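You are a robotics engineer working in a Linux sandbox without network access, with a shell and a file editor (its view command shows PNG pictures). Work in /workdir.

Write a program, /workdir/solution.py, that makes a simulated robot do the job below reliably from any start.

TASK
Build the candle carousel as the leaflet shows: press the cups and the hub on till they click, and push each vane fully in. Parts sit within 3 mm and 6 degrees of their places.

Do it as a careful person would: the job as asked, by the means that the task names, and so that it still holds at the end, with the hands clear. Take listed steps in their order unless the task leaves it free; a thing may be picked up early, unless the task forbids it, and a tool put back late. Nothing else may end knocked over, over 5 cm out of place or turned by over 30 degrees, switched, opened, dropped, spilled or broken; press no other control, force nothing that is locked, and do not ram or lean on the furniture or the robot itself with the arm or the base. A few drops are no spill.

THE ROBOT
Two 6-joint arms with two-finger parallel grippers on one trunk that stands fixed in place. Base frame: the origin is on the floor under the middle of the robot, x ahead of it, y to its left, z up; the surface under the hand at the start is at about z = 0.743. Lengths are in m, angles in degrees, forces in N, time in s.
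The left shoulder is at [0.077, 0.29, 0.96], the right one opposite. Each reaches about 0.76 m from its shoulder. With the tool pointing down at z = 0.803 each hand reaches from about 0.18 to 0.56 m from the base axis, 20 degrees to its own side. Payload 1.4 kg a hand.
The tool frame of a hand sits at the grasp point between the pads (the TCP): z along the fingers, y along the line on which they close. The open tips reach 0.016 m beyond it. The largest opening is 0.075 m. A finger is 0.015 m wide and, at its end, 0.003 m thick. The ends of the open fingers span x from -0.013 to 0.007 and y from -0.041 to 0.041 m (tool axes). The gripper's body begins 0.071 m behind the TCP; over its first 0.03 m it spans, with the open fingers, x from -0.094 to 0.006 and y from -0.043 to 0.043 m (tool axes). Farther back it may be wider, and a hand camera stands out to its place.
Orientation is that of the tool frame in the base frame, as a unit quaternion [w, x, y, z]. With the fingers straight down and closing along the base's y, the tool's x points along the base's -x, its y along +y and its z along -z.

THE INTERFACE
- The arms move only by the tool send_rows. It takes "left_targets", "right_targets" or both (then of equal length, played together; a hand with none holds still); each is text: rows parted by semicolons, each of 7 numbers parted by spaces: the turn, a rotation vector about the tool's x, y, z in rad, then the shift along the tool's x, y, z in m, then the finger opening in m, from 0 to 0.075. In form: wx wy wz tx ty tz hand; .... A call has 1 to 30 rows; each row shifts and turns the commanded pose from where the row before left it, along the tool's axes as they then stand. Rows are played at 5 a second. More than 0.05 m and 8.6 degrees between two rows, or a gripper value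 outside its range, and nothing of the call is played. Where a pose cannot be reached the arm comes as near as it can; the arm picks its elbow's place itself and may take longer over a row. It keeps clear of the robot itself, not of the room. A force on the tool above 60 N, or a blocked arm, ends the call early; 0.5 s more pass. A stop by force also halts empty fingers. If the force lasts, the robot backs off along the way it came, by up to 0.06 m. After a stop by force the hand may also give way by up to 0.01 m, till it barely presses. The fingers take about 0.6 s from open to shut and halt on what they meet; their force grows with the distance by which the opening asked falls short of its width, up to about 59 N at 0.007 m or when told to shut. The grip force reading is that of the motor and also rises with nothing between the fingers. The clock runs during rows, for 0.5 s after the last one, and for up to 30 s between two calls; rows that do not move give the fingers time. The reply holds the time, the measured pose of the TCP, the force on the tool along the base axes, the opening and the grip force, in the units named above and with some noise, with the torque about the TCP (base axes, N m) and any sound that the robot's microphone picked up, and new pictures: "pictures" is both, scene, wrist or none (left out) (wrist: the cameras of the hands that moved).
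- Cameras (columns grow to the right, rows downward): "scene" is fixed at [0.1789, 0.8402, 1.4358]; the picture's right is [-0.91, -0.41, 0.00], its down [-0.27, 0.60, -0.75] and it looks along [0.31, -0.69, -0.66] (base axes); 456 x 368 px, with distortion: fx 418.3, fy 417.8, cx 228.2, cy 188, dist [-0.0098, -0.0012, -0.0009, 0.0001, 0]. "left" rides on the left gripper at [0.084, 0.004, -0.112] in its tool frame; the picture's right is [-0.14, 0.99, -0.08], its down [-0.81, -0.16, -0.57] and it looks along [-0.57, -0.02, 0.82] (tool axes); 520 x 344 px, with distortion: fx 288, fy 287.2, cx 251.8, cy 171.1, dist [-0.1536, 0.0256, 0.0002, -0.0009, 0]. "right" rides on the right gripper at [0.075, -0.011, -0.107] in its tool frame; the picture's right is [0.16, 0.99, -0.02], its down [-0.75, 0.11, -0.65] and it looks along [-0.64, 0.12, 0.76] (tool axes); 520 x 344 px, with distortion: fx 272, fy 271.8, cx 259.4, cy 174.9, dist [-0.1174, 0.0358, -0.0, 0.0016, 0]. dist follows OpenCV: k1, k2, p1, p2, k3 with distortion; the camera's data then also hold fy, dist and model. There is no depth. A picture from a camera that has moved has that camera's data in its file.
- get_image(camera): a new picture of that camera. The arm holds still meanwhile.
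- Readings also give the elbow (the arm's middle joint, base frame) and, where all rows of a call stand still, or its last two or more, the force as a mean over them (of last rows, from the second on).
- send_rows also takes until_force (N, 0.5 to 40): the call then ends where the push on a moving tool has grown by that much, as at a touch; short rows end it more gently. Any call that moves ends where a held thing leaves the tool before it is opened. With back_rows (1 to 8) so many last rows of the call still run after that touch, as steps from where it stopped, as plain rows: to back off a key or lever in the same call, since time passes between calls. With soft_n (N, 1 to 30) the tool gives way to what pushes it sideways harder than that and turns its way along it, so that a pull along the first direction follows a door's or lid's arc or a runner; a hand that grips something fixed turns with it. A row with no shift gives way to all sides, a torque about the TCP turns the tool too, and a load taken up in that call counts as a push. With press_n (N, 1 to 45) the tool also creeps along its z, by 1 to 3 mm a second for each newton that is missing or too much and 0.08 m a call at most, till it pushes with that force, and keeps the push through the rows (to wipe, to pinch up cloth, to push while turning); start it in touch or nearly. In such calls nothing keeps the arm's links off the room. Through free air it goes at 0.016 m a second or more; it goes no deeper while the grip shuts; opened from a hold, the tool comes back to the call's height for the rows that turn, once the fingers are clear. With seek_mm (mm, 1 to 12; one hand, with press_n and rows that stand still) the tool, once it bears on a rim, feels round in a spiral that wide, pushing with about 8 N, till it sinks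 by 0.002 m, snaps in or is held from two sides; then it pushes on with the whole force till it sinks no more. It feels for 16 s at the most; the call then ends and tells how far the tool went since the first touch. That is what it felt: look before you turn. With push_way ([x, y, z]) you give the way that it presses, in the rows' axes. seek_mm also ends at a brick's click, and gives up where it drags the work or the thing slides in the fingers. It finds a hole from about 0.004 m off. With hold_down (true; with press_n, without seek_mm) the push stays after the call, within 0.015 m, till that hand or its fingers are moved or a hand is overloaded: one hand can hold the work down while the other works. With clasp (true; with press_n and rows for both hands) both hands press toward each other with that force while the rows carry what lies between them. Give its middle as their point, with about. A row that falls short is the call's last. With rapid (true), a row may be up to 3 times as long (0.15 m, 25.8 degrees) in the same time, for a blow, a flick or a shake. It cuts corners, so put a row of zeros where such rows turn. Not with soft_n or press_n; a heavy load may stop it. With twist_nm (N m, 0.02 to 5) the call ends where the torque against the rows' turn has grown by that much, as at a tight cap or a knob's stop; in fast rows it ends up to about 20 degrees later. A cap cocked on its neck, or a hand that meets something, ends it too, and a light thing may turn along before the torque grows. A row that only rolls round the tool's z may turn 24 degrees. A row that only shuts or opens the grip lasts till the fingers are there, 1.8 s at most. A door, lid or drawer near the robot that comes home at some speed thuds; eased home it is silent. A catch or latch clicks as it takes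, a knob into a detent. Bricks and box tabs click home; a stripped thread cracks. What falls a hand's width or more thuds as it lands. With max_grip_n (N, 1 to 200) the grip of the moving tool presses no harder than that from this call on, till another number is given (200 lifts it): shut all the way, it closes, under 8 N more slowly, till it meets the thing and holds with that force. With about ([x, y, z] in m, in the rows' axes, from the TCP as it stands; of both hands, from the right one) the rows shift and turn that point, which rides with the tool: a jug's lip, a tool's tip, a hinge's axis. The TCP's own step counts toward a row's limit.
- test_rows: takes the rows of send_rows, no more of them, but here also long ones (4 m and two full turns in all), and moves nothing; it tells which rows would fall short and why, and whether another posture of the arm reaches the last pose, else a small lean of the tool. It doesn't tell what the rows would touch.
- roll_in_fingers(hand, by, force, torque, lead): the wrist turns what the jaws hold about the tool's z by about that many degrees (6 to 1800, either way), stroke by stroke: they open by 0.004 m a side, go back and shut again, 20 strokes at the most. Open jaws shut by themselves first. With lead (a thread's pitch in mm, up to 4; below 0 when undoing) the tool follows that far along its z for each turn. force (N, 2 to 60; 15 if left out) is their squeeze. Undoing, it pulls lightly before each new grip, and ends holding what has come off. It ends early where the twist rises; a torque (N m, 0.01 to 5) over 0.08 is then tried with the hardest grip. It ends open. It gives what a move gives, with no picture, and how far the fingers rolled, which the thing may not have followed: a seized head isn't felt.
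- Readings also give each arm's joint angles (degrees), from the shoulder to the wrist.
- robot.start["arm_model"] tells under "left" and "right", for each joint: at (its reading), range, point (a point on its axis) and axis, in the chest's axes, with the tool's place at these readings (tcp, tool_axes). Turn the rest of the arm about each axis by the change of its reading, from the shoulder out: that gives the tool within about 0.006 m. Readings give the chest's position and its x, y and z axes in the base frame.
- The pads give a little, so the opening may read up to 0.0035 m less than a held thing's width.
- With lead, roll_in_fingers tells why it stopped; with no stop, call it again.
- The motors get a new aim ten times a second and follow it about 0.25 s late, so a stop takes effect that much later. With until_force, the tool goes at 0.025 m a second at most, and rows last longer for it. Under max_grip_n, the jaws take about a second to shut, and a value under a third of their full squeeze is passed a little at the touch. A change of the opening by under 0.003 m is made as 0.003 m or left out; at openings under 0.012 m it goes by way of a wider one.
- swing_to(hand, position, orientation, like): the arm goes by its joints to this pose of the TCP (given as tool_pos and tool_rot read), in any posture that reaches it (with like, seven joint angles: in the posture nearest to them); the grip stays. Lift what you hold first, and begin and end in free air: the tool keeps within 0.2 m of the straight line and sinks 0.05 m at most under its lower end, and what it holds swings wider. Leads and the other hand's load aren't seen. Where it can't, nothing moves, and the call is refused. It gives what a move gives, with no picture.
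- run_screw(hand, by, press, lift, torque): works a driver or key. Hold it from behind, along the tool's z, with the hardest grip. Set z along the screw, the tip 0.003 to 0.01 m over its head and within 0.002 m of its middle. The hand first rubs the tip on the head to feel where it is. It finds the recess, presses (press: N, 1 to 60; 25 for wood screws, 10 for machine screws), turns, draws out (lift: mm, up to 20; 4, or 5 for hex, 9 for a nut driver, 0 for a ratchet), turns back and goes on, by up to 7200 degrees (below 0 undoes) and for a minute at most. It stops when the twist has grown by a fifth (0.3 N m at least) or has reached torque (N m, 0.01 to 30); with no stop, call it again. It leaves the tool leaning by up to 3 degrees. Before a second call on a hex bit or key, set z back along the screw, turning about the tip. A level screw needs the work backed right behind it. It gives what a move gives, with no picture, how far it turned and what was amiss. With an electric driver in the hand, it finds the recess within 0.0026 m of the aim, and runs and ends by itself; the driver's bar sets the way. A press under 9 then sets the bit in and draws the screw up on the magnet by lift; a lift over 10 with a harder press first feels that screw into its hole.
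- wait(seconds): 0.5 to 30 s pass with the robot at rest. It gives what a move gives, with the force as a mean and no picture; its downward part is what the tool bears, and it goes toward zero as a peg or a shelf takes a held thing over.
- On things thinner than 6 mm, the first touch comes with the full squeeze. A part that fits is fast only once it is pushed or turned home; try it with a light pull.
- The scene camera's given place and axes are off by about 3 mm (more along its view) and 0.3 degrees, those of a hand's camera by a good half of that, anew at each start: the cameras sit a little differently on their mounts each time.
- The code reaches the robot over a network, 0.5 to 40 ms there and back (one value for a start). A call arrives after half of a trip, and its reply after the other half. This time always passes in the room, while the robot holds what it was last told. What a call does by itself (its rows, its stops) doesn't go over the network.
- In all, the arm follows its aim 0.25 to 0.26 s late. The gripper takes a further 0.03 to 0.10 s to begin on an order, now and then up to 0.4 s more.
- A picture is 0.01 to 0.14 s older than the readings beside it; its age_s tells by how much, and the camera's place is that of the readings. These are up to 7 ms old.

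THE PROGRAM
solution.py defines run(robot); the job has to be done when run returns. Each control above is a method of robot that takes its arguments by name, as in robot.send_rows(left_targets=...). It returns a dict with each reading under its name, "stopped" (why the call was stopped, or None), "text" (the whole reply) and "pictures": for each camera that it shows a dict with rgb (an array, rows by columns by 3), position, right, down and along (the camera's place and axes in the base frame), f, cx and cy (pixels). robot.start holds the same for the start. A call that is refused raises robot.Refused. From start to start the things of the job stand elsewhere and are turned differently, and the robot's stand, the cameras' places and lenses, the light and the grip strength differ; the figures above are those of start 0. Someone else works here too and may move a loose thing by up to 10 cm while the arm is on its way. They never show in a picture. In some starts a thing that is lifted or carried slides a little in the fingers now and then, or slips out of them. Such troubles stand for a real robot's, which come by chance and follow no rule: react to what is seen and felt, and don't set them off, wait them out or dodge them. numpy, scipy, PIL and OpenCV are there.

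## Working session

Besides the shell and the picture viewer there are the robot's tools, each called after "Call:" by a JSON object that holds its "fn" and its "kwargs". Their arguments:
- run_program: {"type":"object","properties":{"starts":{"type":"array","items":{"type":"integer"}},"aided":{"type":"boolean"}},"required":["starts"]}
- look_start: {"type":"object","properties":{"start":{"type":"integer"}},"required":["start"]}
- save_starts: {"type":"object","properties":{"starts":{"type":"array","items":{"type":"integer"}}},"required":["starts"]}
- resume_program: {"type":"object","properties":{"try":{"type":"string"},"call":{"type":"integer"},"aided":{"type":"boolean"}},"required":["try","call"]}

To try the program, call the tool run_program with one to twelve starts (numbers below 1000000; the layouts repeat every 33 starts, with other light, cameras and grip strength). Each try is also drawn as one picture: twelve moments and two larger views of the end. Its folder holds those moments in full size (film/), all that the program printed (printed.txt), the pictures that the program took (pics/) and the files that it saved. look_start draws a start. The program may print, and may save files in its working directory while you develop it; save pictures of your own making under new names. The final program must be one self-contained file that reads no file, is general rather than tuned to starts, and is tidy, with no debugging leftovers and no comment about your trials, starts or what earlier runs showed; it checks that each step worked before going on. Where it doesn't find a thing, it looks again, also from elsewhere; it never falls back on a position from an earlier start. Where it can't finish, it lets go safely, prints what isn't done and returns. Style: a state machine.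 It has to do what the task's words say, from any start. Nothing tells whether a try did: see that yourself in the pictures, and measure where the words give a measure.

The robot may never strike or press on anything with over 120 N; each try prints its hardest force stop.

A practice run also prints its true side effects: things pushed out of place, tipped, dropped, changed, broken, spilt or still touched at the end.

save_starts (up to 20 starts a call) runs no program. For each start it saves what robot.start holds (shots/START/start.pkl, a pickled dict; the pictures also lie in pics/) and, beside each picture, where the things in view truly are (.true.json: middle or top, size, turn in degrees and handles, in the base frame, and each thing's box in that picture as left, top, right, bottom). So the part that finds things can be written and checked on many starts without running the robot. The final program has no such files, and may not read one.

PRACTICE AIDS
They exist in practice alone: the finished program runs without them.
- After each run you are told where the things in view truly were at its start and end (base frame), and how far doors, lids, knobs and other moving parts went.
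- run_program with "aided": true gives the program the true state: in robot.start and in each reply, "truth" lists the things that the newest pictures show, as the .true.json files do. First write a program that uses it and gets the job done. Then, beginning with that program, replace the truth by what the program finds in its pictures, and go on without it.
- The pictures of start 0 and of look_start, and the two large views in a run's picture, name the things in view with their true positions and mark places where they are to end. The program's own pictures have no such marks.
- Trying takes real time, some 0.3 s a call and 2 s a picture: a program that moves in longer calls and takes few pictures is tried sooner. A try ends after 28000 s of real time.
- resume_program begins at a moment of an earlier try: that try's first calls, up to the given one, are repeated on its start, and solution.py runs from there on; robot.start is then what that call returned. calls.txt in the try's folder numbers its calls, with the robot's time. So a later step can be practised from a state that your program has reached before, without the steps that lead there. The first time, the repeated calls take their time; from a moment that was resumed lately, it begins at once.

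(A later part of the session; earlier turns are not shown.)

```bash
cd /workdir && cat src/d_arm.py src/e_plan.py
```

```text
# ---------------------------------------------------------------------------
# Driving the arms. Poses are true ones; only an arm's aim and read_tool are in the motors' terms.
# ---------------------------------------------------------------------------

STIFFNESS = np.array([80, 80, 80, 10, 10, 10])
FRICTION_LAG = np.array([0.15, 0.31, 0.16, 0.16, 0.19, 0.16]) * DEG
GIVE = 0.22 * MM
WIDE_OPEN = 0.075
PINCH = np.array([3, 0, 14]) * MM
HAND_PIECES = [Piece(corners / MM) for corners in (FINGER_TIP, FINGER_ROOT, PALM)]
ROOT_SKIN = HAND_PIECES[1].skin(9 * MM)
FINGER_SKIN = np.r_[FINGER_TIP, HAND_PIECES[0].skin(5 * MM), ROOT_SKIN]
LINK_BALLS = [(6, np.mgrid[-86:0:12, -36:37:12, -79:-78].reshape(3, -1).T * MM, 14),
              (6, np.linspace((-44, 0, -105), (-44, 0, -190), 6) * MM, 32), (6, [(-0.08, 0, -0.1)], 20),
              (3, np.linspace((74, 0, 45), (74, 0, 80), 3) * MM, 40), (3, np.linspace((0, 0, 0), (50, 0, 50), 3) * MM, 40),
              (2, np.linspace((0, 0, 45), (245, 0, 60), 9) * MM, 40)]


def hand_hides(tool, width, points, eye):
    points, eye = carry(inverse(tool), points), carry(inverse(tool), eye)
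    hidden = HAND_PIECES[2].hides(points, eye)
    for piece, way in itertools.product(HAND_PIECES[:2], (1, -1)):
        hidden |= piece.hides(points * (1, way, 1) - EY * width / 2, eye * (1, way, 1) - EY * width / 2)
    return hidden


def line(start, goal, step):
    count = int(max(length(goal[:3, 3] - start[:3, 3]), 0.15 * length(rotvec_of(goal @ inverse(start)))) / step) + 1
    return np.array([between(start, goal, k / count) for k in range(count + 1)])


def strokes(size, count, turning):
    """Shifts to and fro in the xy plane, which turn by an angle each row and grow to this size."""
    steps = np.arange(count)
    return ring(turning * steps, np.interp(steps, (0, count - 5, count - 1), (0.25, 1, 0)) * size * np.sin(0.8 * steps))


class Setback(Exception):
    """A step did not work; the scene has to be looked at anew."""


class Arm:
    def __init__(self, robot, side, arms):
        self.robot, self.side, self.arms = robot, side, arms
        self.calibration = Calibration(side)
        self.angles, self.play, self.trim = None, np.zeros(6), np.zeros(6)
        self._note(robot.start)
        self.aim, self.adrift, self.opening = self.read_tool, True, WIDE_OPEN
        self.held, self.hold, self.claims = None, None, []
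        self.sounds, self.pushing = "", 0.0
        picture = robot.start["pictures"][side]
        self.lens = carry(inverse(self.read_tool), picture["position"])

    @property
    def other(self):
        return next(arm for arm in self.arms if arm is not self)

    @property
    def tool(self):
        return self.calibration.correction(self.angles, self.play) @ self.read_tool

    @property
    def posture(self):
        return self.calibration.posture(self.tool)[0]

    def bearing(self, place):
        return heading(place - shoulder(self.side))

    def reaches(self, poses, margin=2 * DEG):
        return self.calibration.posture(np.asarray(poses))[1] > margin

    def balls(self, width):
        """Balls that cover the arm: the link, centre and radius of each."""
        camera = self.lens + (0.006, 0, -0.012)
        groups = [(6, (FINGER_SKIN + EY * width / 2) * (1, way, 1), 0.5) for way in (1, -1)]
        groups += [(6, [camera], 20), (6, np.linspace((-0.015, 0, -0.125), camera, 10), 12)] + LINK_BALLS
        return [np.concatenate(column) for column in zip(*[
            (np.full(len(centres), link), centres, np.full(len(centres), radius * MM)) for link, centres, radius in groups])]

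    def balls_at(self, posture):
        links, centres, radii = self.balls(self.width)
        frames = self.calibration.frames(posture)[links]
        return np.einsum("nij,nj->ni", frames[:, :3, :3], centres) + frames[:, :3, 3], radii

    def hides(self, points, eye):
        if length(carry(self.tool, self.lens) - eye) < 0.02:
            return np.zeros(len(points), bool)
        return hand_hides(self.tool, self.width, points, eye)

    def _note(self, reply):
        w, x, y, z = reply[self.side + "_tool_rot"]
        self.read_tool = pose(reply[self.side + "_tool_pos"], Rotation.from_quat([x, y, z, w]).as_rotvec())
        before, self.angles = self.angles, posture_for(self.side, self.read_tool)[0]
        if before is not None:
            self.play = np.clip(self.play + (self.angles - before) / (0.135 * DEG), -1, 1)
        self.width = reply[self.side + "_gripper_width"]
        self.force = np.array(reply.get(self.side + "_mean force", reply[self.side + "_contact_force"]))

    def _call(self, name, **arguments):
        try:
            reply = getattr(self.robot, name)(**arguments)
        except self.robot.Refused as refusal:
            self.adrift = self.other.adrift = True
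            raise Setback(f"{name} was refused: {refusal}") from refusal
        for arm in self.arms:
            arm._note(reply)
            if arm.held:
                arm.held.pose = arm.tool @ arm.hold
        self.sounds += " ".join(str(value) for key, value in reply.items() if key == "heard")
        return reply

    def relax(self):
        """Aim at the place where the tool is. This makes the aim known again after a stop, unless the robot refuses it."""
        self.aim = self.read_tool
        x, y, z, w = Rotation.from_matrix(self.aim[:3, :3]).as_quat()
        with contextlib.suppress(Setback):
            self._call("swing_to", hand=self.side, position=self.aim[:3, 3].tolist(), orientation=[w, x, y, z])
            self.adrift = False

    def _rows(self, postures):
        if self.adrift:
            self.relax()
        rows = []
        for goal in tool_at(self.side, postures):
            start, step = self.aim, inverse(self.aim) @ goal
            count = int(max(length(step[:3, 3]) / 0.048, length(rotvec_of(step)) / (8.3 * DEG))) + 1
            for k in range(count):
                step = inverse(self.aim) @ between(start, goal, (k + 1) / count)
                row = np.r_[rotvec_of(step), step[:3, 3], self.opening].round(4)
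                self.aim = self.aim @ pose(row[3:6], row[:3])
                rows.append(" ".join(f"{value:.4f}" for value in row))
        return rows

    def drive(self, *postures, **options):
        """Play a list of motor postures, one a row. A second list is played by the other arm meanwhile."""
        self.pushing = 0.0
        rows = {arm.side: arm._rows(each) for arm, each in zip((self, self.other), postures)}
        for first in range(0, len(rows[self.side]), 30):
            reply = self._call("send_rows", **{side + "_targets": "; ".join(rows[side][first:first + 30]) for side in rows}, **options)
            trouble = reply["stopped"] or next((key for key in reply if "out of reach" in key), None)
            if trouble:
                self.adrift = self.other.adrift = True
                raise Setback(trouble)

    def stay(self, rows, **options):
        if self.adrift:
            self.relax()
        self.drive([posture_for(self.side, self.aim)[0]] * rows, **options)

    def leads(self, postures, force=np.zeros(3)):
        """Motor postures for true ones; each joint is led by what its friction and a push with this force take."""
        ways = np.clip(np.diff(postures, axis=0, prepend=[self.posture]) / (0.18 * DEG), -1, 1)
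        motors = [self.calibration.motor_angles(posture, way) for posture, way in zip(postures, ways)]
        return motors + FRICTION_LAG * ways + self.trim + self.bend(postures, force)

    def follow(self, postures, force=np.zeros(3)):
        self.drive(self.leads(postures, force))

    def glide(self, goal, step=12 * MM):
        """Move the tool on a straight line."""
        self.follow(self.calibration.posture(line(self.tool, goal, step)[1:])[0])

    def settle(self, goal, within=1.0 * MM, tries=7):
        """Bring the fingertips, or the end of what they hold, to the goal more closely than friction lets one move do."""
        point = self.hold[:3, 3] if self.held else PINCH
        for attempt in range(tries):
            self.glide(goal)
            if length(carry(self.tool, point) - carry(goal, point)) < within + 0.15 * MM * attempt:
                return
            self.trim = np.clip(self.trim + 0.3 * (self.calibration.posture(goal)[0] - self.posture), -DEG, DEG)

    def bend(self, posture, force=-EZ):
        """How far beyond their places the joints must aim for the fingertips to push with this force."""
        frames = link_frames(self.side, posture)
        levers = (frames[..., 6:, :, :] @ pose(PINCH))[..., :3, 3] - frames[..., :6, :3, 3]
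        return np.cross(joint_axes(frames), levers) @ force / STIFFNESS

    def rub(self, at, force, shifts):
        """Keep up a light push while the tool is drawn aside by one shift a row."""
        self.follow(self.calibration.posture(pose(shifts) @ at)[0], force)

    def lasting_push(self, posture):
        """The force with which the arm can go on pushing down without counting as blocked."""
        ahead = inverse(tool_at(self.side, posture)) @ tool_at(self.side, posture + 35 * self.bend(posture))
        angle = Rotation.from_matrix(ahead[..., :3, :3]).magnitude()
        return 35 / np.maximum(length(ahead[..., :3, 3]) / 0.195, angle / (37 * DEG))

    def push(self, at, forces, rocking=0.0):
        """Push down with one force a row, while a torque of the given size circles to work the part in."""
        posture = self.calibration.posture(at)[0]
        torques = ring(0.8 * np.arange(len(forces)), rocking) @ joint_axes(link_frames(self.side, posture)).T
        self.drive(self.calibration.motor_angles(posture, self.play) + np.outer(forces, self.bend(posture)) + torques / STIFFNESS)
        self.pushing = forces[-1]

    def ease(self):
        """Take the load off the tool without moving it."""
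        for _ in range(2):
            self.drive([self.angles] * 2)

    def fingers(self, opening):
        self.opening = float(np.clip(opening, 0, WIDE_OPEN))
        self.stay(4)

    def shut(self, squeeze, rows=8):
        self.opening = 0.0
        self.stay(rows, max_grip_n=squeeze)

    def spread(self):
        """Empty fingers open wide with the next move, out of the camera's way."""
        self.opening = self.opening if self.held else WIDE_OPEN

    def look(self):
        self.stay(1)
        return View(self.robot.get_image(camera=self.side)["pictures"][self.side], self)


# ---------------------------------------------------------------------------
# Finding free ways for an arm.
# ---------------------------------------------------------------------------

BODY_SECTIONS = [((-1, -1), (0.125, 0.95)), ((-1, 0.74), (0.175, 0.86))]
ARM_GAP = 22 * MM
ROOMY = 25 * MM


class NoWay(Setback):
    """An arm found no free way, and has not moved."""


class Space:
    """The room that one arm has, with given finger width and load, among things and the other arm."""

    def __init__(self, arm, floor, cruise, parts, clutter, other_postures):
        self.arm, self.floor, self.cruise, self.parts = arm, floor, cruise, parts
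        things = np.concatenate([clutter] + [part.skin() for part in parts])
        voxels = np.floor(things / (7 * MM)) @ (1, 1e3, 1e6)
        self.fine, self.coarse = (cKDTree(cloud, balanced_tree=False) for cloud in (things, things[np.unique(voxels, return_index=True)[1]]))
        centres, radii = map(np.concatenate, zip(*map(arm.other.balls_at, other_postures)))
        self.other = [(cKDTree(centres[radii == radius]), radius + ARM_GAP) for radius in set(radii)]
        self.other_box = centres.min(0) - 0.13, centres.max(0) + 0.13
        self.load(max(arm.width, arm.opening), arm.held, arm.hold)

    def load(self, width, part=None, hold=None):
        self.links, self.centres, self.radii = self.arm.balls(width)
        return self.add(carry(hold, SKINS[part.kind][::len(SKINS[part.kind]) // 250] * part.scale)) if part else self

    def add(self, points):
        """Let further points ride with the tool."""
        self.links, self.radii = np.r_[self.links, [6] * len(points)], np.r_[self.radii, [0] * len(points)]
        self.centres = np.r_[self.centres, points]
        return self

    def _spread(self, postures):
        """Where the balls are, and how far their centres are from the robot's trunk and the arm's own upper half."""
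        links = self.arm.calibration.frames(postures)
        centres = np.empty((len(links), len(self.links), 3))
        for link in np.unique(self.links):
            mine = self.links == link
            centres[:, mine] = self.centres[mine] @ links[:, link, :3, :3].transpose(0, 2, 1) + links[:, None, link, :3, 3]
        upper = (centres - links[:, None, 1, :3, 3]) @ links[:, 1, :3, :3]
        upper[..., 2] -= np.clip(upper[..., 2], 0, LINKS[1, 2])
        own = [length(upper) - 55 * MM] + [length(centres[..., ::2] - centres[..., ::2].clip(*box)) for box in BODY_SECTIONS]
        return centres, np.where(self.links == 6, np.min(own, 0), np.inf)

    def allows(self, aims):
        """Whether the motors may be aimed at these postures."""
        return joint_margin(aims).min() > 0 and (self._spread(aims)[1] > self.radii).all()

    def gaps(self, postures, enough=ROOMY):
        """How far the arm is from touching anything in each posture, as far as that is less than enough."""
        centres, own = self._spread(postures)
        gaps = np.minimum(centres[..., 2] - self.floor, own)
        thin, close = np.broadcast_to(self.radii < 5 * MM, gaps.shape), (centres == centres.clip(*self.other_box)).all(2)
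        checks = [(self.fine, 0, thin, MM), (self.coarse, MM, ~thin, 0.04)] + [(*cloud, close, 0.04) for cloud in self.other]
        for tree, extra, chosen, largest in checks:
            if chosen.any():
                gaps[chosen] = np.minimum(gaps[chosen], tree.query(centres[chosen], distance_upper_bound=enough + extra + largest)[0] - extra)
        return np.minimum((gaps - self.radii).min(1), enough)

    def gap(self, *poses, enough=ROOMY):
        postures, margins = self.arm.calibration.posture(np.array(poses))
        return self.gaps(postures, enough).min() if margins.min() > 2 * DEG else -1.0

    def hidden(self, points, tool):
        """The share of the points that parts hide from the hand's camera."""
        return np.any([part.hides(points, carry(tool, self.arm.lens)) for part in self.parts], 0).mean()

    def lowness(self, postures):
        """How far the hand or its load is below the height at which it should travel."""
        tools, mine = self.arm.calibration.frames(postures)[:, 6, 2], self.links == 6
        return np.maximum(self.cruise - tools[:, 3] - (tools[:, :3] @ self.centres[mine].T - self.radii[mine]).min(1), 0)

    def above(self, tool, height):
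        """A pose of the tool that is up to this much higher, with a free straight way to it."""
        inward, need = unit((shoulder(self.arm.side) - tool[:3, 3]) * (1, 1, 0)), min(self.gap(tool) - MM, 5 * MM)
        for share, back in itertools.product((1, 0.6, 0.3), (0, 0.4, 0.8)):
            higher = nudged(tool, share * height * (EZ + back * inward))
            if self.arm.reaches(higher) and self.gap(*line(tool, higher, 0.012)[1:]) > need:
                return higher
        return tool

    def route(self, start, goal):
        """Postures, one a row, that lead from start to goal; near both, the way may be as narrow and low as it is there."""
        def distance(a, b):
            return length((a - b) * (0.45, 0.45, 0.35, 0.22, 0.17, 0.12))

        def steps(a, b, stride):
            return np.linspace(a, b, int(distance(a, b) / stride) + 2)[1:]

        def free(a, b):
            postures = steps(a, b, 0.015)
            away = np.c_[distance(postures, start), distance(postures, goal)]
            need = np.minimum((end_gaps + 0.12 * care * away).min(1), ROOMY * care) - 2 * MM
            batches = np.array_split(random.permutation(len(postures)), len(postures) // 8 + 1)
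            return ((self.lowness(postures) < np.maximum(end_lows - (care - 0.6) * away, 0).max(1) + 0.02).all()
                    and all((self.gaps(postures[batch]) > need[batch]).all() for batch in batches))

        end_gaps, end_lows, care = self.gaps([start, goal]), self.lowness([start, goal]), 1.0
        random = np.random.default_rng(0)
        trees, way = [[[start]], [[goal]]], [start, goal] if free(start, goal) else None
        for n in range(0 if way else 1500):
            care = max(1 - n / 1000, 0.35)
            mine, theirs = trees[n % 2], trees[1 - n % 2]
            lure = start + (goal - start) * random.random()
            lure[1:3] += ((-10 * DEG, 0) - lure[1:3]) * random.random()
            lure = np.clip(lure + random.normal(0, min(5 + n / 10, 30) * DEG, 6), JOINT_LOW + 8 * DEG, JOINT_HIGH - 8 * DEG)
            branch = mine[distance(np.array([branch[-1] for branch in mine]), lure).argmin()]
            via = steps(branch[-1], lure, random.uniform(0.03, 0.2))[0]
            if abs(via[1:4].sum() - 60 * DEG) < 90 * DEG and via[2] > -60 * DEG and free(branch[-1], via):
                mine.append(branch + [via])
                rest = theirs[distance(np.array([branch[-1] for branch in theirs]), via).argmin()]
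                if free(via, rest[-1]):
                    way = (mine[-1] + rest[::-1])[::-1 if n % 2 else 1]
                    break
        if way is None:
            raise NoWay(f"no free way for the {self.arm.side} arm")
        for i in range(len(way) - 2, 0, -1):
            if free(way[i - 1], way[i + 1]):
                del way[i]
        return np.concatenate([steps(a, b, 0.03) for a, b in zip(way, way[1:])])
```

```bash
cd /workdir && cat src/g_bench.py; cat dev/hook.py
```

```text
# ---------------------------------------------------------------------------
# The bench: what is known of the scene, and moving and looking in it.
# ---------------------------------------------------------------------------

REST = np.array([20, -12, 10, 65, 0, 0]) * DEG
TOUR = np.array([(-30, -25, 35, 40, -10, 30), (-35, 5, 5, 70, -5, -10), (-45, 25, -5, 65, 10, 20), (-50, 30, -20, 76, 35, -70),
                 (-35, 5, 20, 65, 20, -70), (-30, -15, 20, 70, 25, -70), (0, -20, 30, 70, -35, -75), (0, 5, 0, 70, -10, 10),
                 (-5, 0, 20, 75, 30, 35), (10, -20, 15, 75, 0, 55), (25, -20, 30, 65, -20, 75), (50, 10, 0, 70, -35, 50),
                 (40, 0, 5, 76, -25, -15), (30, -10, 45, 20, 10, -45)]) * DEG
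GAZE = unit(np.array([-0.33, 0, 0.94]))
USUAL_TABLE = 0.743
TRAVEL_HEIGHT = 0.11


def mirrored(arm, posture):
    return posture * np.where(np.array(JOINT_AXES) == 1, 1, SIDES[arm.side])


def grid(low, high, step):
    return combinations(*(np.arange(a, b + step / 2, step) for a, b in zip(low, high))).T


class Bench:
    def __init__(self, robot):
        self.arms = []
        self.arms += [Arm(robot, side, self.arms) for side in SIDES]
        self.foot, self.parts, self.clutter = None, [], np.zeros((1, 3))
        self.table, self.scale = USUAL_TABLE, None
        self.unseen_height = 0.09
        self.borders, self.rails = None, None
        self.random = np.random.default_rng(0)

    def all(self, kind):
        return [part for part in self.parts if part.kind == kind]

    def loose(self, *kinds):
        return [part for part in self.parts if part.kind in kinds and not part.seat]

    def astray(self):
        return [part for part in self.parts if part.missed > 1]

    def besides(self, part):
        return [thing for thing in self.parts + self.arms if thing is not part]

    def free_seats(self, kind):
        return [seat for part in self.foot.family() for seat in part.seats if seat.kind == kind and not seat.part]

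    def undone(self):
        """How many parts of each kind are still to be fitted, in the leaflet's order."""
        counts = {kind: fitting.count - len(self.all(kind)) + len(self.loose(kind)) for kind, fitting in FITTINGS.items()}
        return {kind: count for kind, count in counts.items() if count}

    def next_kind(self):
        return next(iter(self.undone()), None)

    def resting(self, without=()):
        return [part for part in self.parts if part not in without and all(part is not arm.held for arm in self.arms)]

    def points(self, without=()):
        return np.concatenate([self.clutter] + [part.skin() for part in self.resting(without)])

    def inside(self, places):
        """How far the places lie within the patch of table over which the kit was spread."""
        return -(places[..., :2] @ self.borders[:, :2].T + self.borders[:, 2]).max(-1)

    def space(self, arm, without=(), alone=False):
        return Space(arm, self.table + self.unseen_height - 3 * MM, self.table + TRAVEL_HEIGHT, self.resting(without),
                     self.clutter, [mirrored(arm.other, REST)] if alone else [arm.other.posture, *arm.other.claims])

    def go(self, arm, posture):
        arm.trim = np.zeros(6)
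        arm.follow(self.space(arm).route(arm.posture, posture))

    def move(self, arm, goal):
        if not arm.reaches(goal, 0):
            raise Setback("a pose is out of reach")
        self.go(arm, arm.calibration.posture(goal)[0])

    def rise(self, arm, height):
        arm.glide(self.space(arm).above(arm.tool, height))

    def rest(self, arm):
        if abs(arm.posture - mirrored(arm, REST)).max() > 3 * DEG:
            self.go(arm, mirrored(arm, REST))

    def showing(self, part, views):
        """Those of the views in which the part should be well seen."""
        return [view for view in views if length(part.middle() - view.eye) < 0.6 and len(outline_of(part, view, self.besides(part))[0]) >= 25]

    def likeness(self, part, views):
        return likeness(part.kind, part.pose, part.scale, views, self.besides(part))

    def look(self, arm):
        """A view from where the arm is. Counts for each loose part how many views in a row have failed to show it."""
        view = arm.look()
        for part in self.resting():
            if not part.seat and self.showing(part, [view]):
                part.missed = part.missed + 1 if self.likeness(part, [view]) < 0.25 else 0
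        return view

    def viewpoints(self, arm, points, apart_from, distance, slope):
        """Poses of the hand for seeing the points from another side than the given views do, the best first."""
        target = points.mean(0)
        yaws, pitches, extras = combinations(np.arange(-90, 91, 15) * DEG, np.arange(0, 61, 10) * DEG, (0, 0.04, 0.09, 0.16, 0.25, 0.36))
        poses = hand_pose(target, arm.bearing(target) + yaws, pitches) @ pose(-arm.lens - np.outer(distance + extras, GAZE))
        sights = poses[:, :3, :3] @ GAZE
        costs = 4 * extras + 0.6 * abs(np.arcsin(-sights[:, 2]) - slope) + 0.05 * abs(yaws)
        costs += np.max([(sights @ unit(target - view.eye)) ** 2 for view in apart_from] or [0], 0)
        space, queue = self.space(arm), sorted((costs[number], number, False) for number in np.flatnonzero(arm.reaches(poses, 4 * DEG)))
        while queue:
            cost, number, checked = heapq.heappop(queue)
            if checked:
                yield poses[number]
            elif space.gap(poses[number]) > 20 * MM:
                hidden = [thing.hides(points, carry(poses[number], arm.lens)) for thing in self.parts + [arm.other]]
                heapq.heappush(queue, (cost + 2 * np.any(hidden, 0).mean(), number, True))

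    def look_at(self, arm, points, apart_from=(), distance=0.25, slope=50 * DEG):
        """A list with a view of the points, or an empty one if the arm can get none."""
        for at in itertools.islice(self.viewpoints(arm, np.atleast_2d(points), apart_from, distance, slope), 0, 30, 10):
            try:
                self.move(arm, at)
            except NoWay:
                continue
            return [self.look(arm)]
        return []

    def tour(self, wander):
        """Views of the whole table from many postures of both arms."""
        views = []
        for arm in self.arms:
            self.rest(arm.other)
            arm.spread()
            for posture in TOUR[::int(SIDES[arm.side])]:
                posture = mirrored(arm, posture) + wander * self.random.uniform(-1, 1, 6) * (1, 0, 0, 0.5, 1, 2)
                if not self.parts or self.space(arm).gaps([posture])[0] > 20 * MM:
                    self.go(arm, posture)
                    views.append(arm.look())
        return views

    def get_bearings(self, overview):
        """Calibrate the arms, find the foot, which tells the table's height and the kit's size, and then the other parts."""
        marks, misfit = calibrate(overview.views, [arm.calibration for arm in self.arms])
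        for self.foot in find_standing("foot", 1, overview, self.table, None, []) if misfit < 2 else ():
            self.parts, self.table, self.scale = [self.foot], self.foot.place[2], self.foot.scale
            for kind in ("spindle", "candle", "fir", "hub", "vane", "cup"):
                floor = self.table + RAIL_HEIGHT * self.scale * (kind == "vane")
                self.parts += find_standing(kind, FITTINGS[kind].count, overview, floor, self.scale, self.parts)
            self.map_surroundings(marks)

    def find_foot(self, overview):
        """Find the foot again, with all that it carries, if it has been moved. Tells whether its place is known."""
        if self.foot in self.astray():
            for found in find_standing("foot", 1, overview, self.table, self.scale, self.resting(self.foot.family())):
                self.foot.pose, self.foot.missed = nudged(self.foot.pose, found.place - self.foot.place), 0
                for part in self.foot.family():
                    follow_turn(part, nearest_views(overview.views, part.place, 4), self.parts)
        return self.foot not in self.astray()

    def nearest_arms(self, place):
        return sorted(self.arms, key=lambda arm: length(place - shoulder(arm.side)) + bool(arm.held))

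    def look_around(self, arm, place, distance, slopes):
        views = []
        self.rest(arm.other)
        arm.spread()
        for slope in slopes:
            views += self.look_at(arm, place, views, distance, slope * DEG)
        return views

    def trace(self, kind, overview):
        """Add a part that has strayed, if the overview and then closer looks show one. Tells whether they did."""
        scene = self.table, self.scale, self.resting(), self.free_seats(kind)
        for guess in find_strayed(kind, overview, *scene)[:2]:
            place = guess.middle()
            views = self.look_around(self.nearest_arms(place)[0], place, 0.2, (65, 40, 40)) + nearest_views(overview.views, place, 3)
            for part in find_strayed(kind, Overview(views, place[:2] - 0.13, place[:2] + 0.13), *scene):
                self.parts.append(part)
                self.note_seat(part, views)
                return True
        return False

    def note_seat(self, part, views):
        """Count a part as fitted if the views show it in a seat."""
        for seat in self.free_seats(part.kind):
            if length(part.place - seat.pose[:3, 3]) < 25 * MM and not FITTINGS[part.kind].clicks:
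                fit({seat.base: freedoms((4, 4, 1), (0, 0, 3))}, views, self.besides(seat.base))
                if length(part.place - seat.pose[:3, 3]) < (14 if part.kind == "vane" else 5) * MM:
                    part.seat, seat.part = seat, part
                    return

    def map_surroundings(self, marks):
        """Note the patch of table in use, the vanes' ribbed rest, and the marks seen on other things."""
        kit = np.concatenate([part.skin()[::3] for part in self.parts])
        self.borders = ConvexHull(kit[:, :2]).equations
        marks = marks[(marks[:, 2] > self.table) & (cKDTree(kit[:, :2]).query(marks[:, :2])[0] > 20 * MM)]
        marks = marks[(cKDTree(marks).query(marks, 3)[0][:, 2] < 40 * MM) & (self.inside(marks) < 0) & (marks[:, 0] > 0.2)]
        clouds = [self.clutter, marks]
        vanes = self.all("vane")
        if vanes:
            frame = pose(self.table * EZ, EZ * heading(np.mean([vane.pose[:3, 0] for vane in vanes], 0)))
            tabs = carry(inverse(frame), [vane.place for vane in vanes])[:, :2]
            low, high = tabs.min(0) - (0.01, 0.04), tabs.max(0) + (0.1 * self.scale + 0.015, 0.04)
            ribs = itertools.product(np.add.outer(tabs[:, 0], RAILS * self.scale).ravel(), np.arange(low[1], high[1], 3 * MM))
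            clouds += [carry(frame, grid([*low, MM], [*high, MM], 10 * MM)), carry(frame, [(x, y, RAIL_HEIGHT) for x, y in ribs])]
            self.rails = frame, tabs[:, 1].min(), tabs[:, 1].max()
        self.clutter = np.concatenate(clouds)

    def confirm(self, part, views, doubt):
        """Refine the part's pose, and make sure that the newest view shows it there."""
        tilt, small = 2 * (tilt_of(part.pose) > 10 * DEG), part.kind in ("cup", "candle", "fir")
        fit({part: freedoms((doubt, doubt, 1.5), (tilt, tilt, max(tilt, 0.7 * doubt * (not small))), 0.025 * small)}, views, self.besides(part))
        part.scale = self.scale
        newest = self.showing(part, views)[-1:]
        if newest and self.likeness(part, newest) < 0.33:
            self.miss(part)
        self.check()

    def miss(self, part):
        (self.foot if part.seat else part).missed = 2

    def unseat(self, part):
        part.seat.part = part.seat = None
        self.miss(part)

    def check(self):
        for part in self.astray():
            raise Setback(f"a {part.kind} is not where it was")


import pickle, time, sys, traceback
np.set_printoptions(precision=1, suppress=True, linewidth=200)
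OUT = open('dev.txt', 'w'); VF = open('views.pkl', 'wb'); NOW = dict(t=0, calls=0, views=0)
def say(*a): _print(*a, file=OUT, flush=True)
_print = print
def print(*a): _print(*a); say('##', *a)
def snapshot(B): return [(p.kind, p.pose, p.scale, p.seat and (B.parts.index(p.seat.base), p.seat.base.seats.index(p.seat))) for p in B.parts]
def vanes(T):
    T = T.get('things') if isinstance(T, dict) else T
    if not T: return
    at = lambda t: np.array(t['centre']) * 1000
    c = [at(t) for t in T if 'hub' in t['name']] or [at(t) for t in T if 'spindle' in t['name']]; V = [at(t) - c[0] for t in T if c and 'vane' in t['name'] and at(t)[2] > 900 and length((at(t) - c[0])[:2]) < 85]
    if len(V) >= 4:
        for _ in range(3):
            V = np.array(V); h = np.arctan2(V[:, 1], V[:, 0]); r = length(V[:, :2]); e = wrap(h - h[0], 60 * DEG)
            V = V - [*np.linalg.lstsq(np.c_[-np.sin(h), np.cos(h), r], e * r, rcond=None)[0][:2], 0]
        V = list(V)
    if V: say('      true vanes t%.0f' % NOW['t'], 'hub' * any('hub' in t['name'] for t in T), *['%.0f:%.1f' % (heading(v) / DEG, length(v[:2]) - 65.6 * NOW['B'].bench.scale) for v in sorted(V, key=heading)])
def look(self):
    self.stay(1); r = self.robot.get_image(camera=self.side); v = View(r['pictures'][self.side], self); v.truth = r.get('truth'); v.number = NOW['views']; NOW['views'] += 1; NOW['calls'] += 1
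    d = {k: x for k, x in v.__dict__.items() if k not in ('colour', 'free', 'calibration', 'rgb')}; d['side'] = self.side; d['parts'] = snapshot(NOW['B'].bench)
    d['other'] = (self.other.tool, self.other.width); pickle.dump(d, VF); VF.flush(); return v
Arm.look = look
_call = Arm._call
def call(self, name, **a):
    r = _call(self, name, **a); NOW['t'] = r['time_s']; NOW['calls'] += 1
    odd = {k: v for k, v in r.items() if k not in self.robot.start and 'mean' not in k and 'allow' not in k and k not in ('truth', 'stops so far')}
    if odd: say('   !!', r['time_s'], odd)
    return r
Arm._call = call
_fit = fit
def fit(doubts, views, *a, **k):
    who = sys._getframe(1).f_code.co_name; before = [p.pose for p in doubts]; s = _fit(doubts, views, *a, **k)
    if who in ('confirm', 'measure', 'sight', 'check_hold', 'roll_call') or (who == 'likeness' and s[0] < 0.36 and sys._getframe(3).f_code.co_name in ('confirm', 'look')) or (who == 'find_standing' and NOW['views'] > 28):
        say('      fit', who, [v.number for v in views], *['%s %.2f %s %s' % (p.kind, x, (p.pose - b)[:3, 3] * 1000, rotvec_of(p.pose @ inverse(b)) / DEG) for p, b, x in zip(doubts, before, s)])
    return s
_push = Arm.push
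def push(self, at, forces, rocking=0.0):
    _push(self, at, forces, rocking); say('      push %.0f %.1f left %.1f' % (max(forces), rocking, NOW['B'].way_left() * 1000), self.force)
Arm.push = push
_follow_turn = follow_turn
def follow_turn(part, views, others):
    b = part.pose; _follow_turn(part, views, others)
    if part.seats: say('      turn', part.kind, '%.1f' % (rotvec_of(part.pose @ inverse(b))[2] / DEG))
def wrap_state(name):
    f = getattr(Builder, name)
    def g(self):
        NOW['B'] = self; B = self.bench
        if name == 'choose':
            pickle.dump(dict(parts=snapshot(B), cals={a.side: a.calibration.values for a in B.arms}, site=self.planner.site, **{k: getattr(B, k) for k in ('clutter', 'table', 'scale', 'borders', 'rails')}), open('state_%d.pkl' % NOW['calls'], 'wb'))
        n = f(self); x = ''
        if name == 'choose' and n == self.prod: x = 'PRODS ' + ' '.join('+'.join('%s%.0f' % (p.arm.side[0], heading(p.vane.seat.outward) / DEG) for p in t) for t in self.job.goal)
        elif name == 'choose' and n == self.approach:
            j = self.job; T = j.part.pose @ j.grip.tool; G = j.goal.pose if j.manner == 'carry' else T if j.manner == 'prod' else j.goal[1] if j.manner == 'rake' else j.goal
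            x = 'JOB %s %s %s %s -> %s%s pitch %.0f cost %.1f' % (j.manner, j.arm.side, j.part.kind, j.part.place * 1000, G[:3, 3] * 1000, ' turn %.0f' % (rotvec_of(G @ inverse(j.part.pose))[2] / DEG) if j.manner in ('slide', 'twirl') else '', np.arccos(np.clip(-T[2, 2], -1, 1)) / DEG, j.grip.cost)
        elif name == 'grasp': x = 'width %.1f of %.1f' % (self.arm.width * 1000, self.job.grip.width * 1000)
        elif name == 'approach': x = 'miss %s' % ((inverse(self.part.pose @ self.job.grip.tool) @ self.arm.tool)[:3, 3] * 1000)
        elif name == 'audit': x = str(np.array([p.seat.way_left(p) for p in B.all('vane') if p.seat]) * 1000) + str(np.array([heading(p.seat.outward) for p in B.all('vane') if p.seat]) / DEG)
        elif name in ('search', 'survey'): x = 'parts %d' % len(B.parts)
        elif name == 'carry': D = self.arm.hold @ self.job.grip.tool; x = 'hold %s %s' % ((carry(D, PINCH) - PINCH) * 1000, rotvec_of(D) / DEG)
        elif name in ('sight', 'align', 'insert', 'press', 'slide_in', 'lower'): x = rel(self)
        say(('' if name == 'choose' else '  ') + name, 't%.0f c%d' % (NOW['t'], NOW['calls']), x); return n
    g.__name__ = name; setattr(Builder, name, g)
def rel(b):
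    S = b.seat.pose @ b.spin; D = inverse(S) @ b.part.pose; R = np.eye(3) if b.part.kind == 'vane' else S[:3, :3]
    return 'rel %s %s' % (R @ D[:3, 3] * 1000, R @ rotvec_of(D) / DEG)
_measure = Builder.measure
def measure(self, *a): s = _measure(self, *a); say('    seen', rel(self)); return s
Builder.measure = measure
_sway, _rub = Builder.sway, Builder.rub
def sway(self): r = rel(self); s = _sway(self); say('    sway %.1f' % (s * 1000), r); return s
def rub(self): r = rel(self); _rub(self); say('    rub', r, rel(self))
Builder.sway, Builder.rub = sway, rub
_audit = Builder.audit
def audit(self):
    if 'truth' in self.bench.arms[0].robot.start: say('   scene'); vanes(self.bench.arms[0].robot.get_image(camera='scene').get('truth')); NOW['calls'] += 1
    return _audit(self)
Builder.audit = audit
for name in 'survey search choose approach grasp slide lift carry set_down sight align insert press slide_in lower roll_call twirl back_out release review inspect recover finish audit rake prod regrip'.split():
    if hasattr(Builder, name): wrap_state(name)
def resume(robot, path):
    S = pickle.load(open('/workdir/runs/' + path, 'rb')); robot.start['pictures'] = {s: robot.get_image(camera=s)['pictures'][s] for s in SIDES}; b = NOW['B'] = Builder(robot); B = b.bench
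    for A in B.arms: A.calibration.adopt(S['cals'][A.side]); A.opening = min(A.width, WIDE_OPEN)
    B.parts = [Part(*p[:3]) for p in S['parts']]; b.planner.site = S['site']; b.tours = 1; B.foot = B.all('foot')[0]; B.unseen_height = 0.0
    for p, q in zip(B.parts, S['parts']):
        if q[3]: p.seat = B.parts[q[3][0]].seats[q[3][1]]; p.seat.part = p
    for k in ('clutter', 'table', 'scale', 'borders', 'rails'): setattr(B, k, S[k])
    survey = b.survey
    def first(): b.survey = survey; return b.choose
    b.survey = first; return b
```

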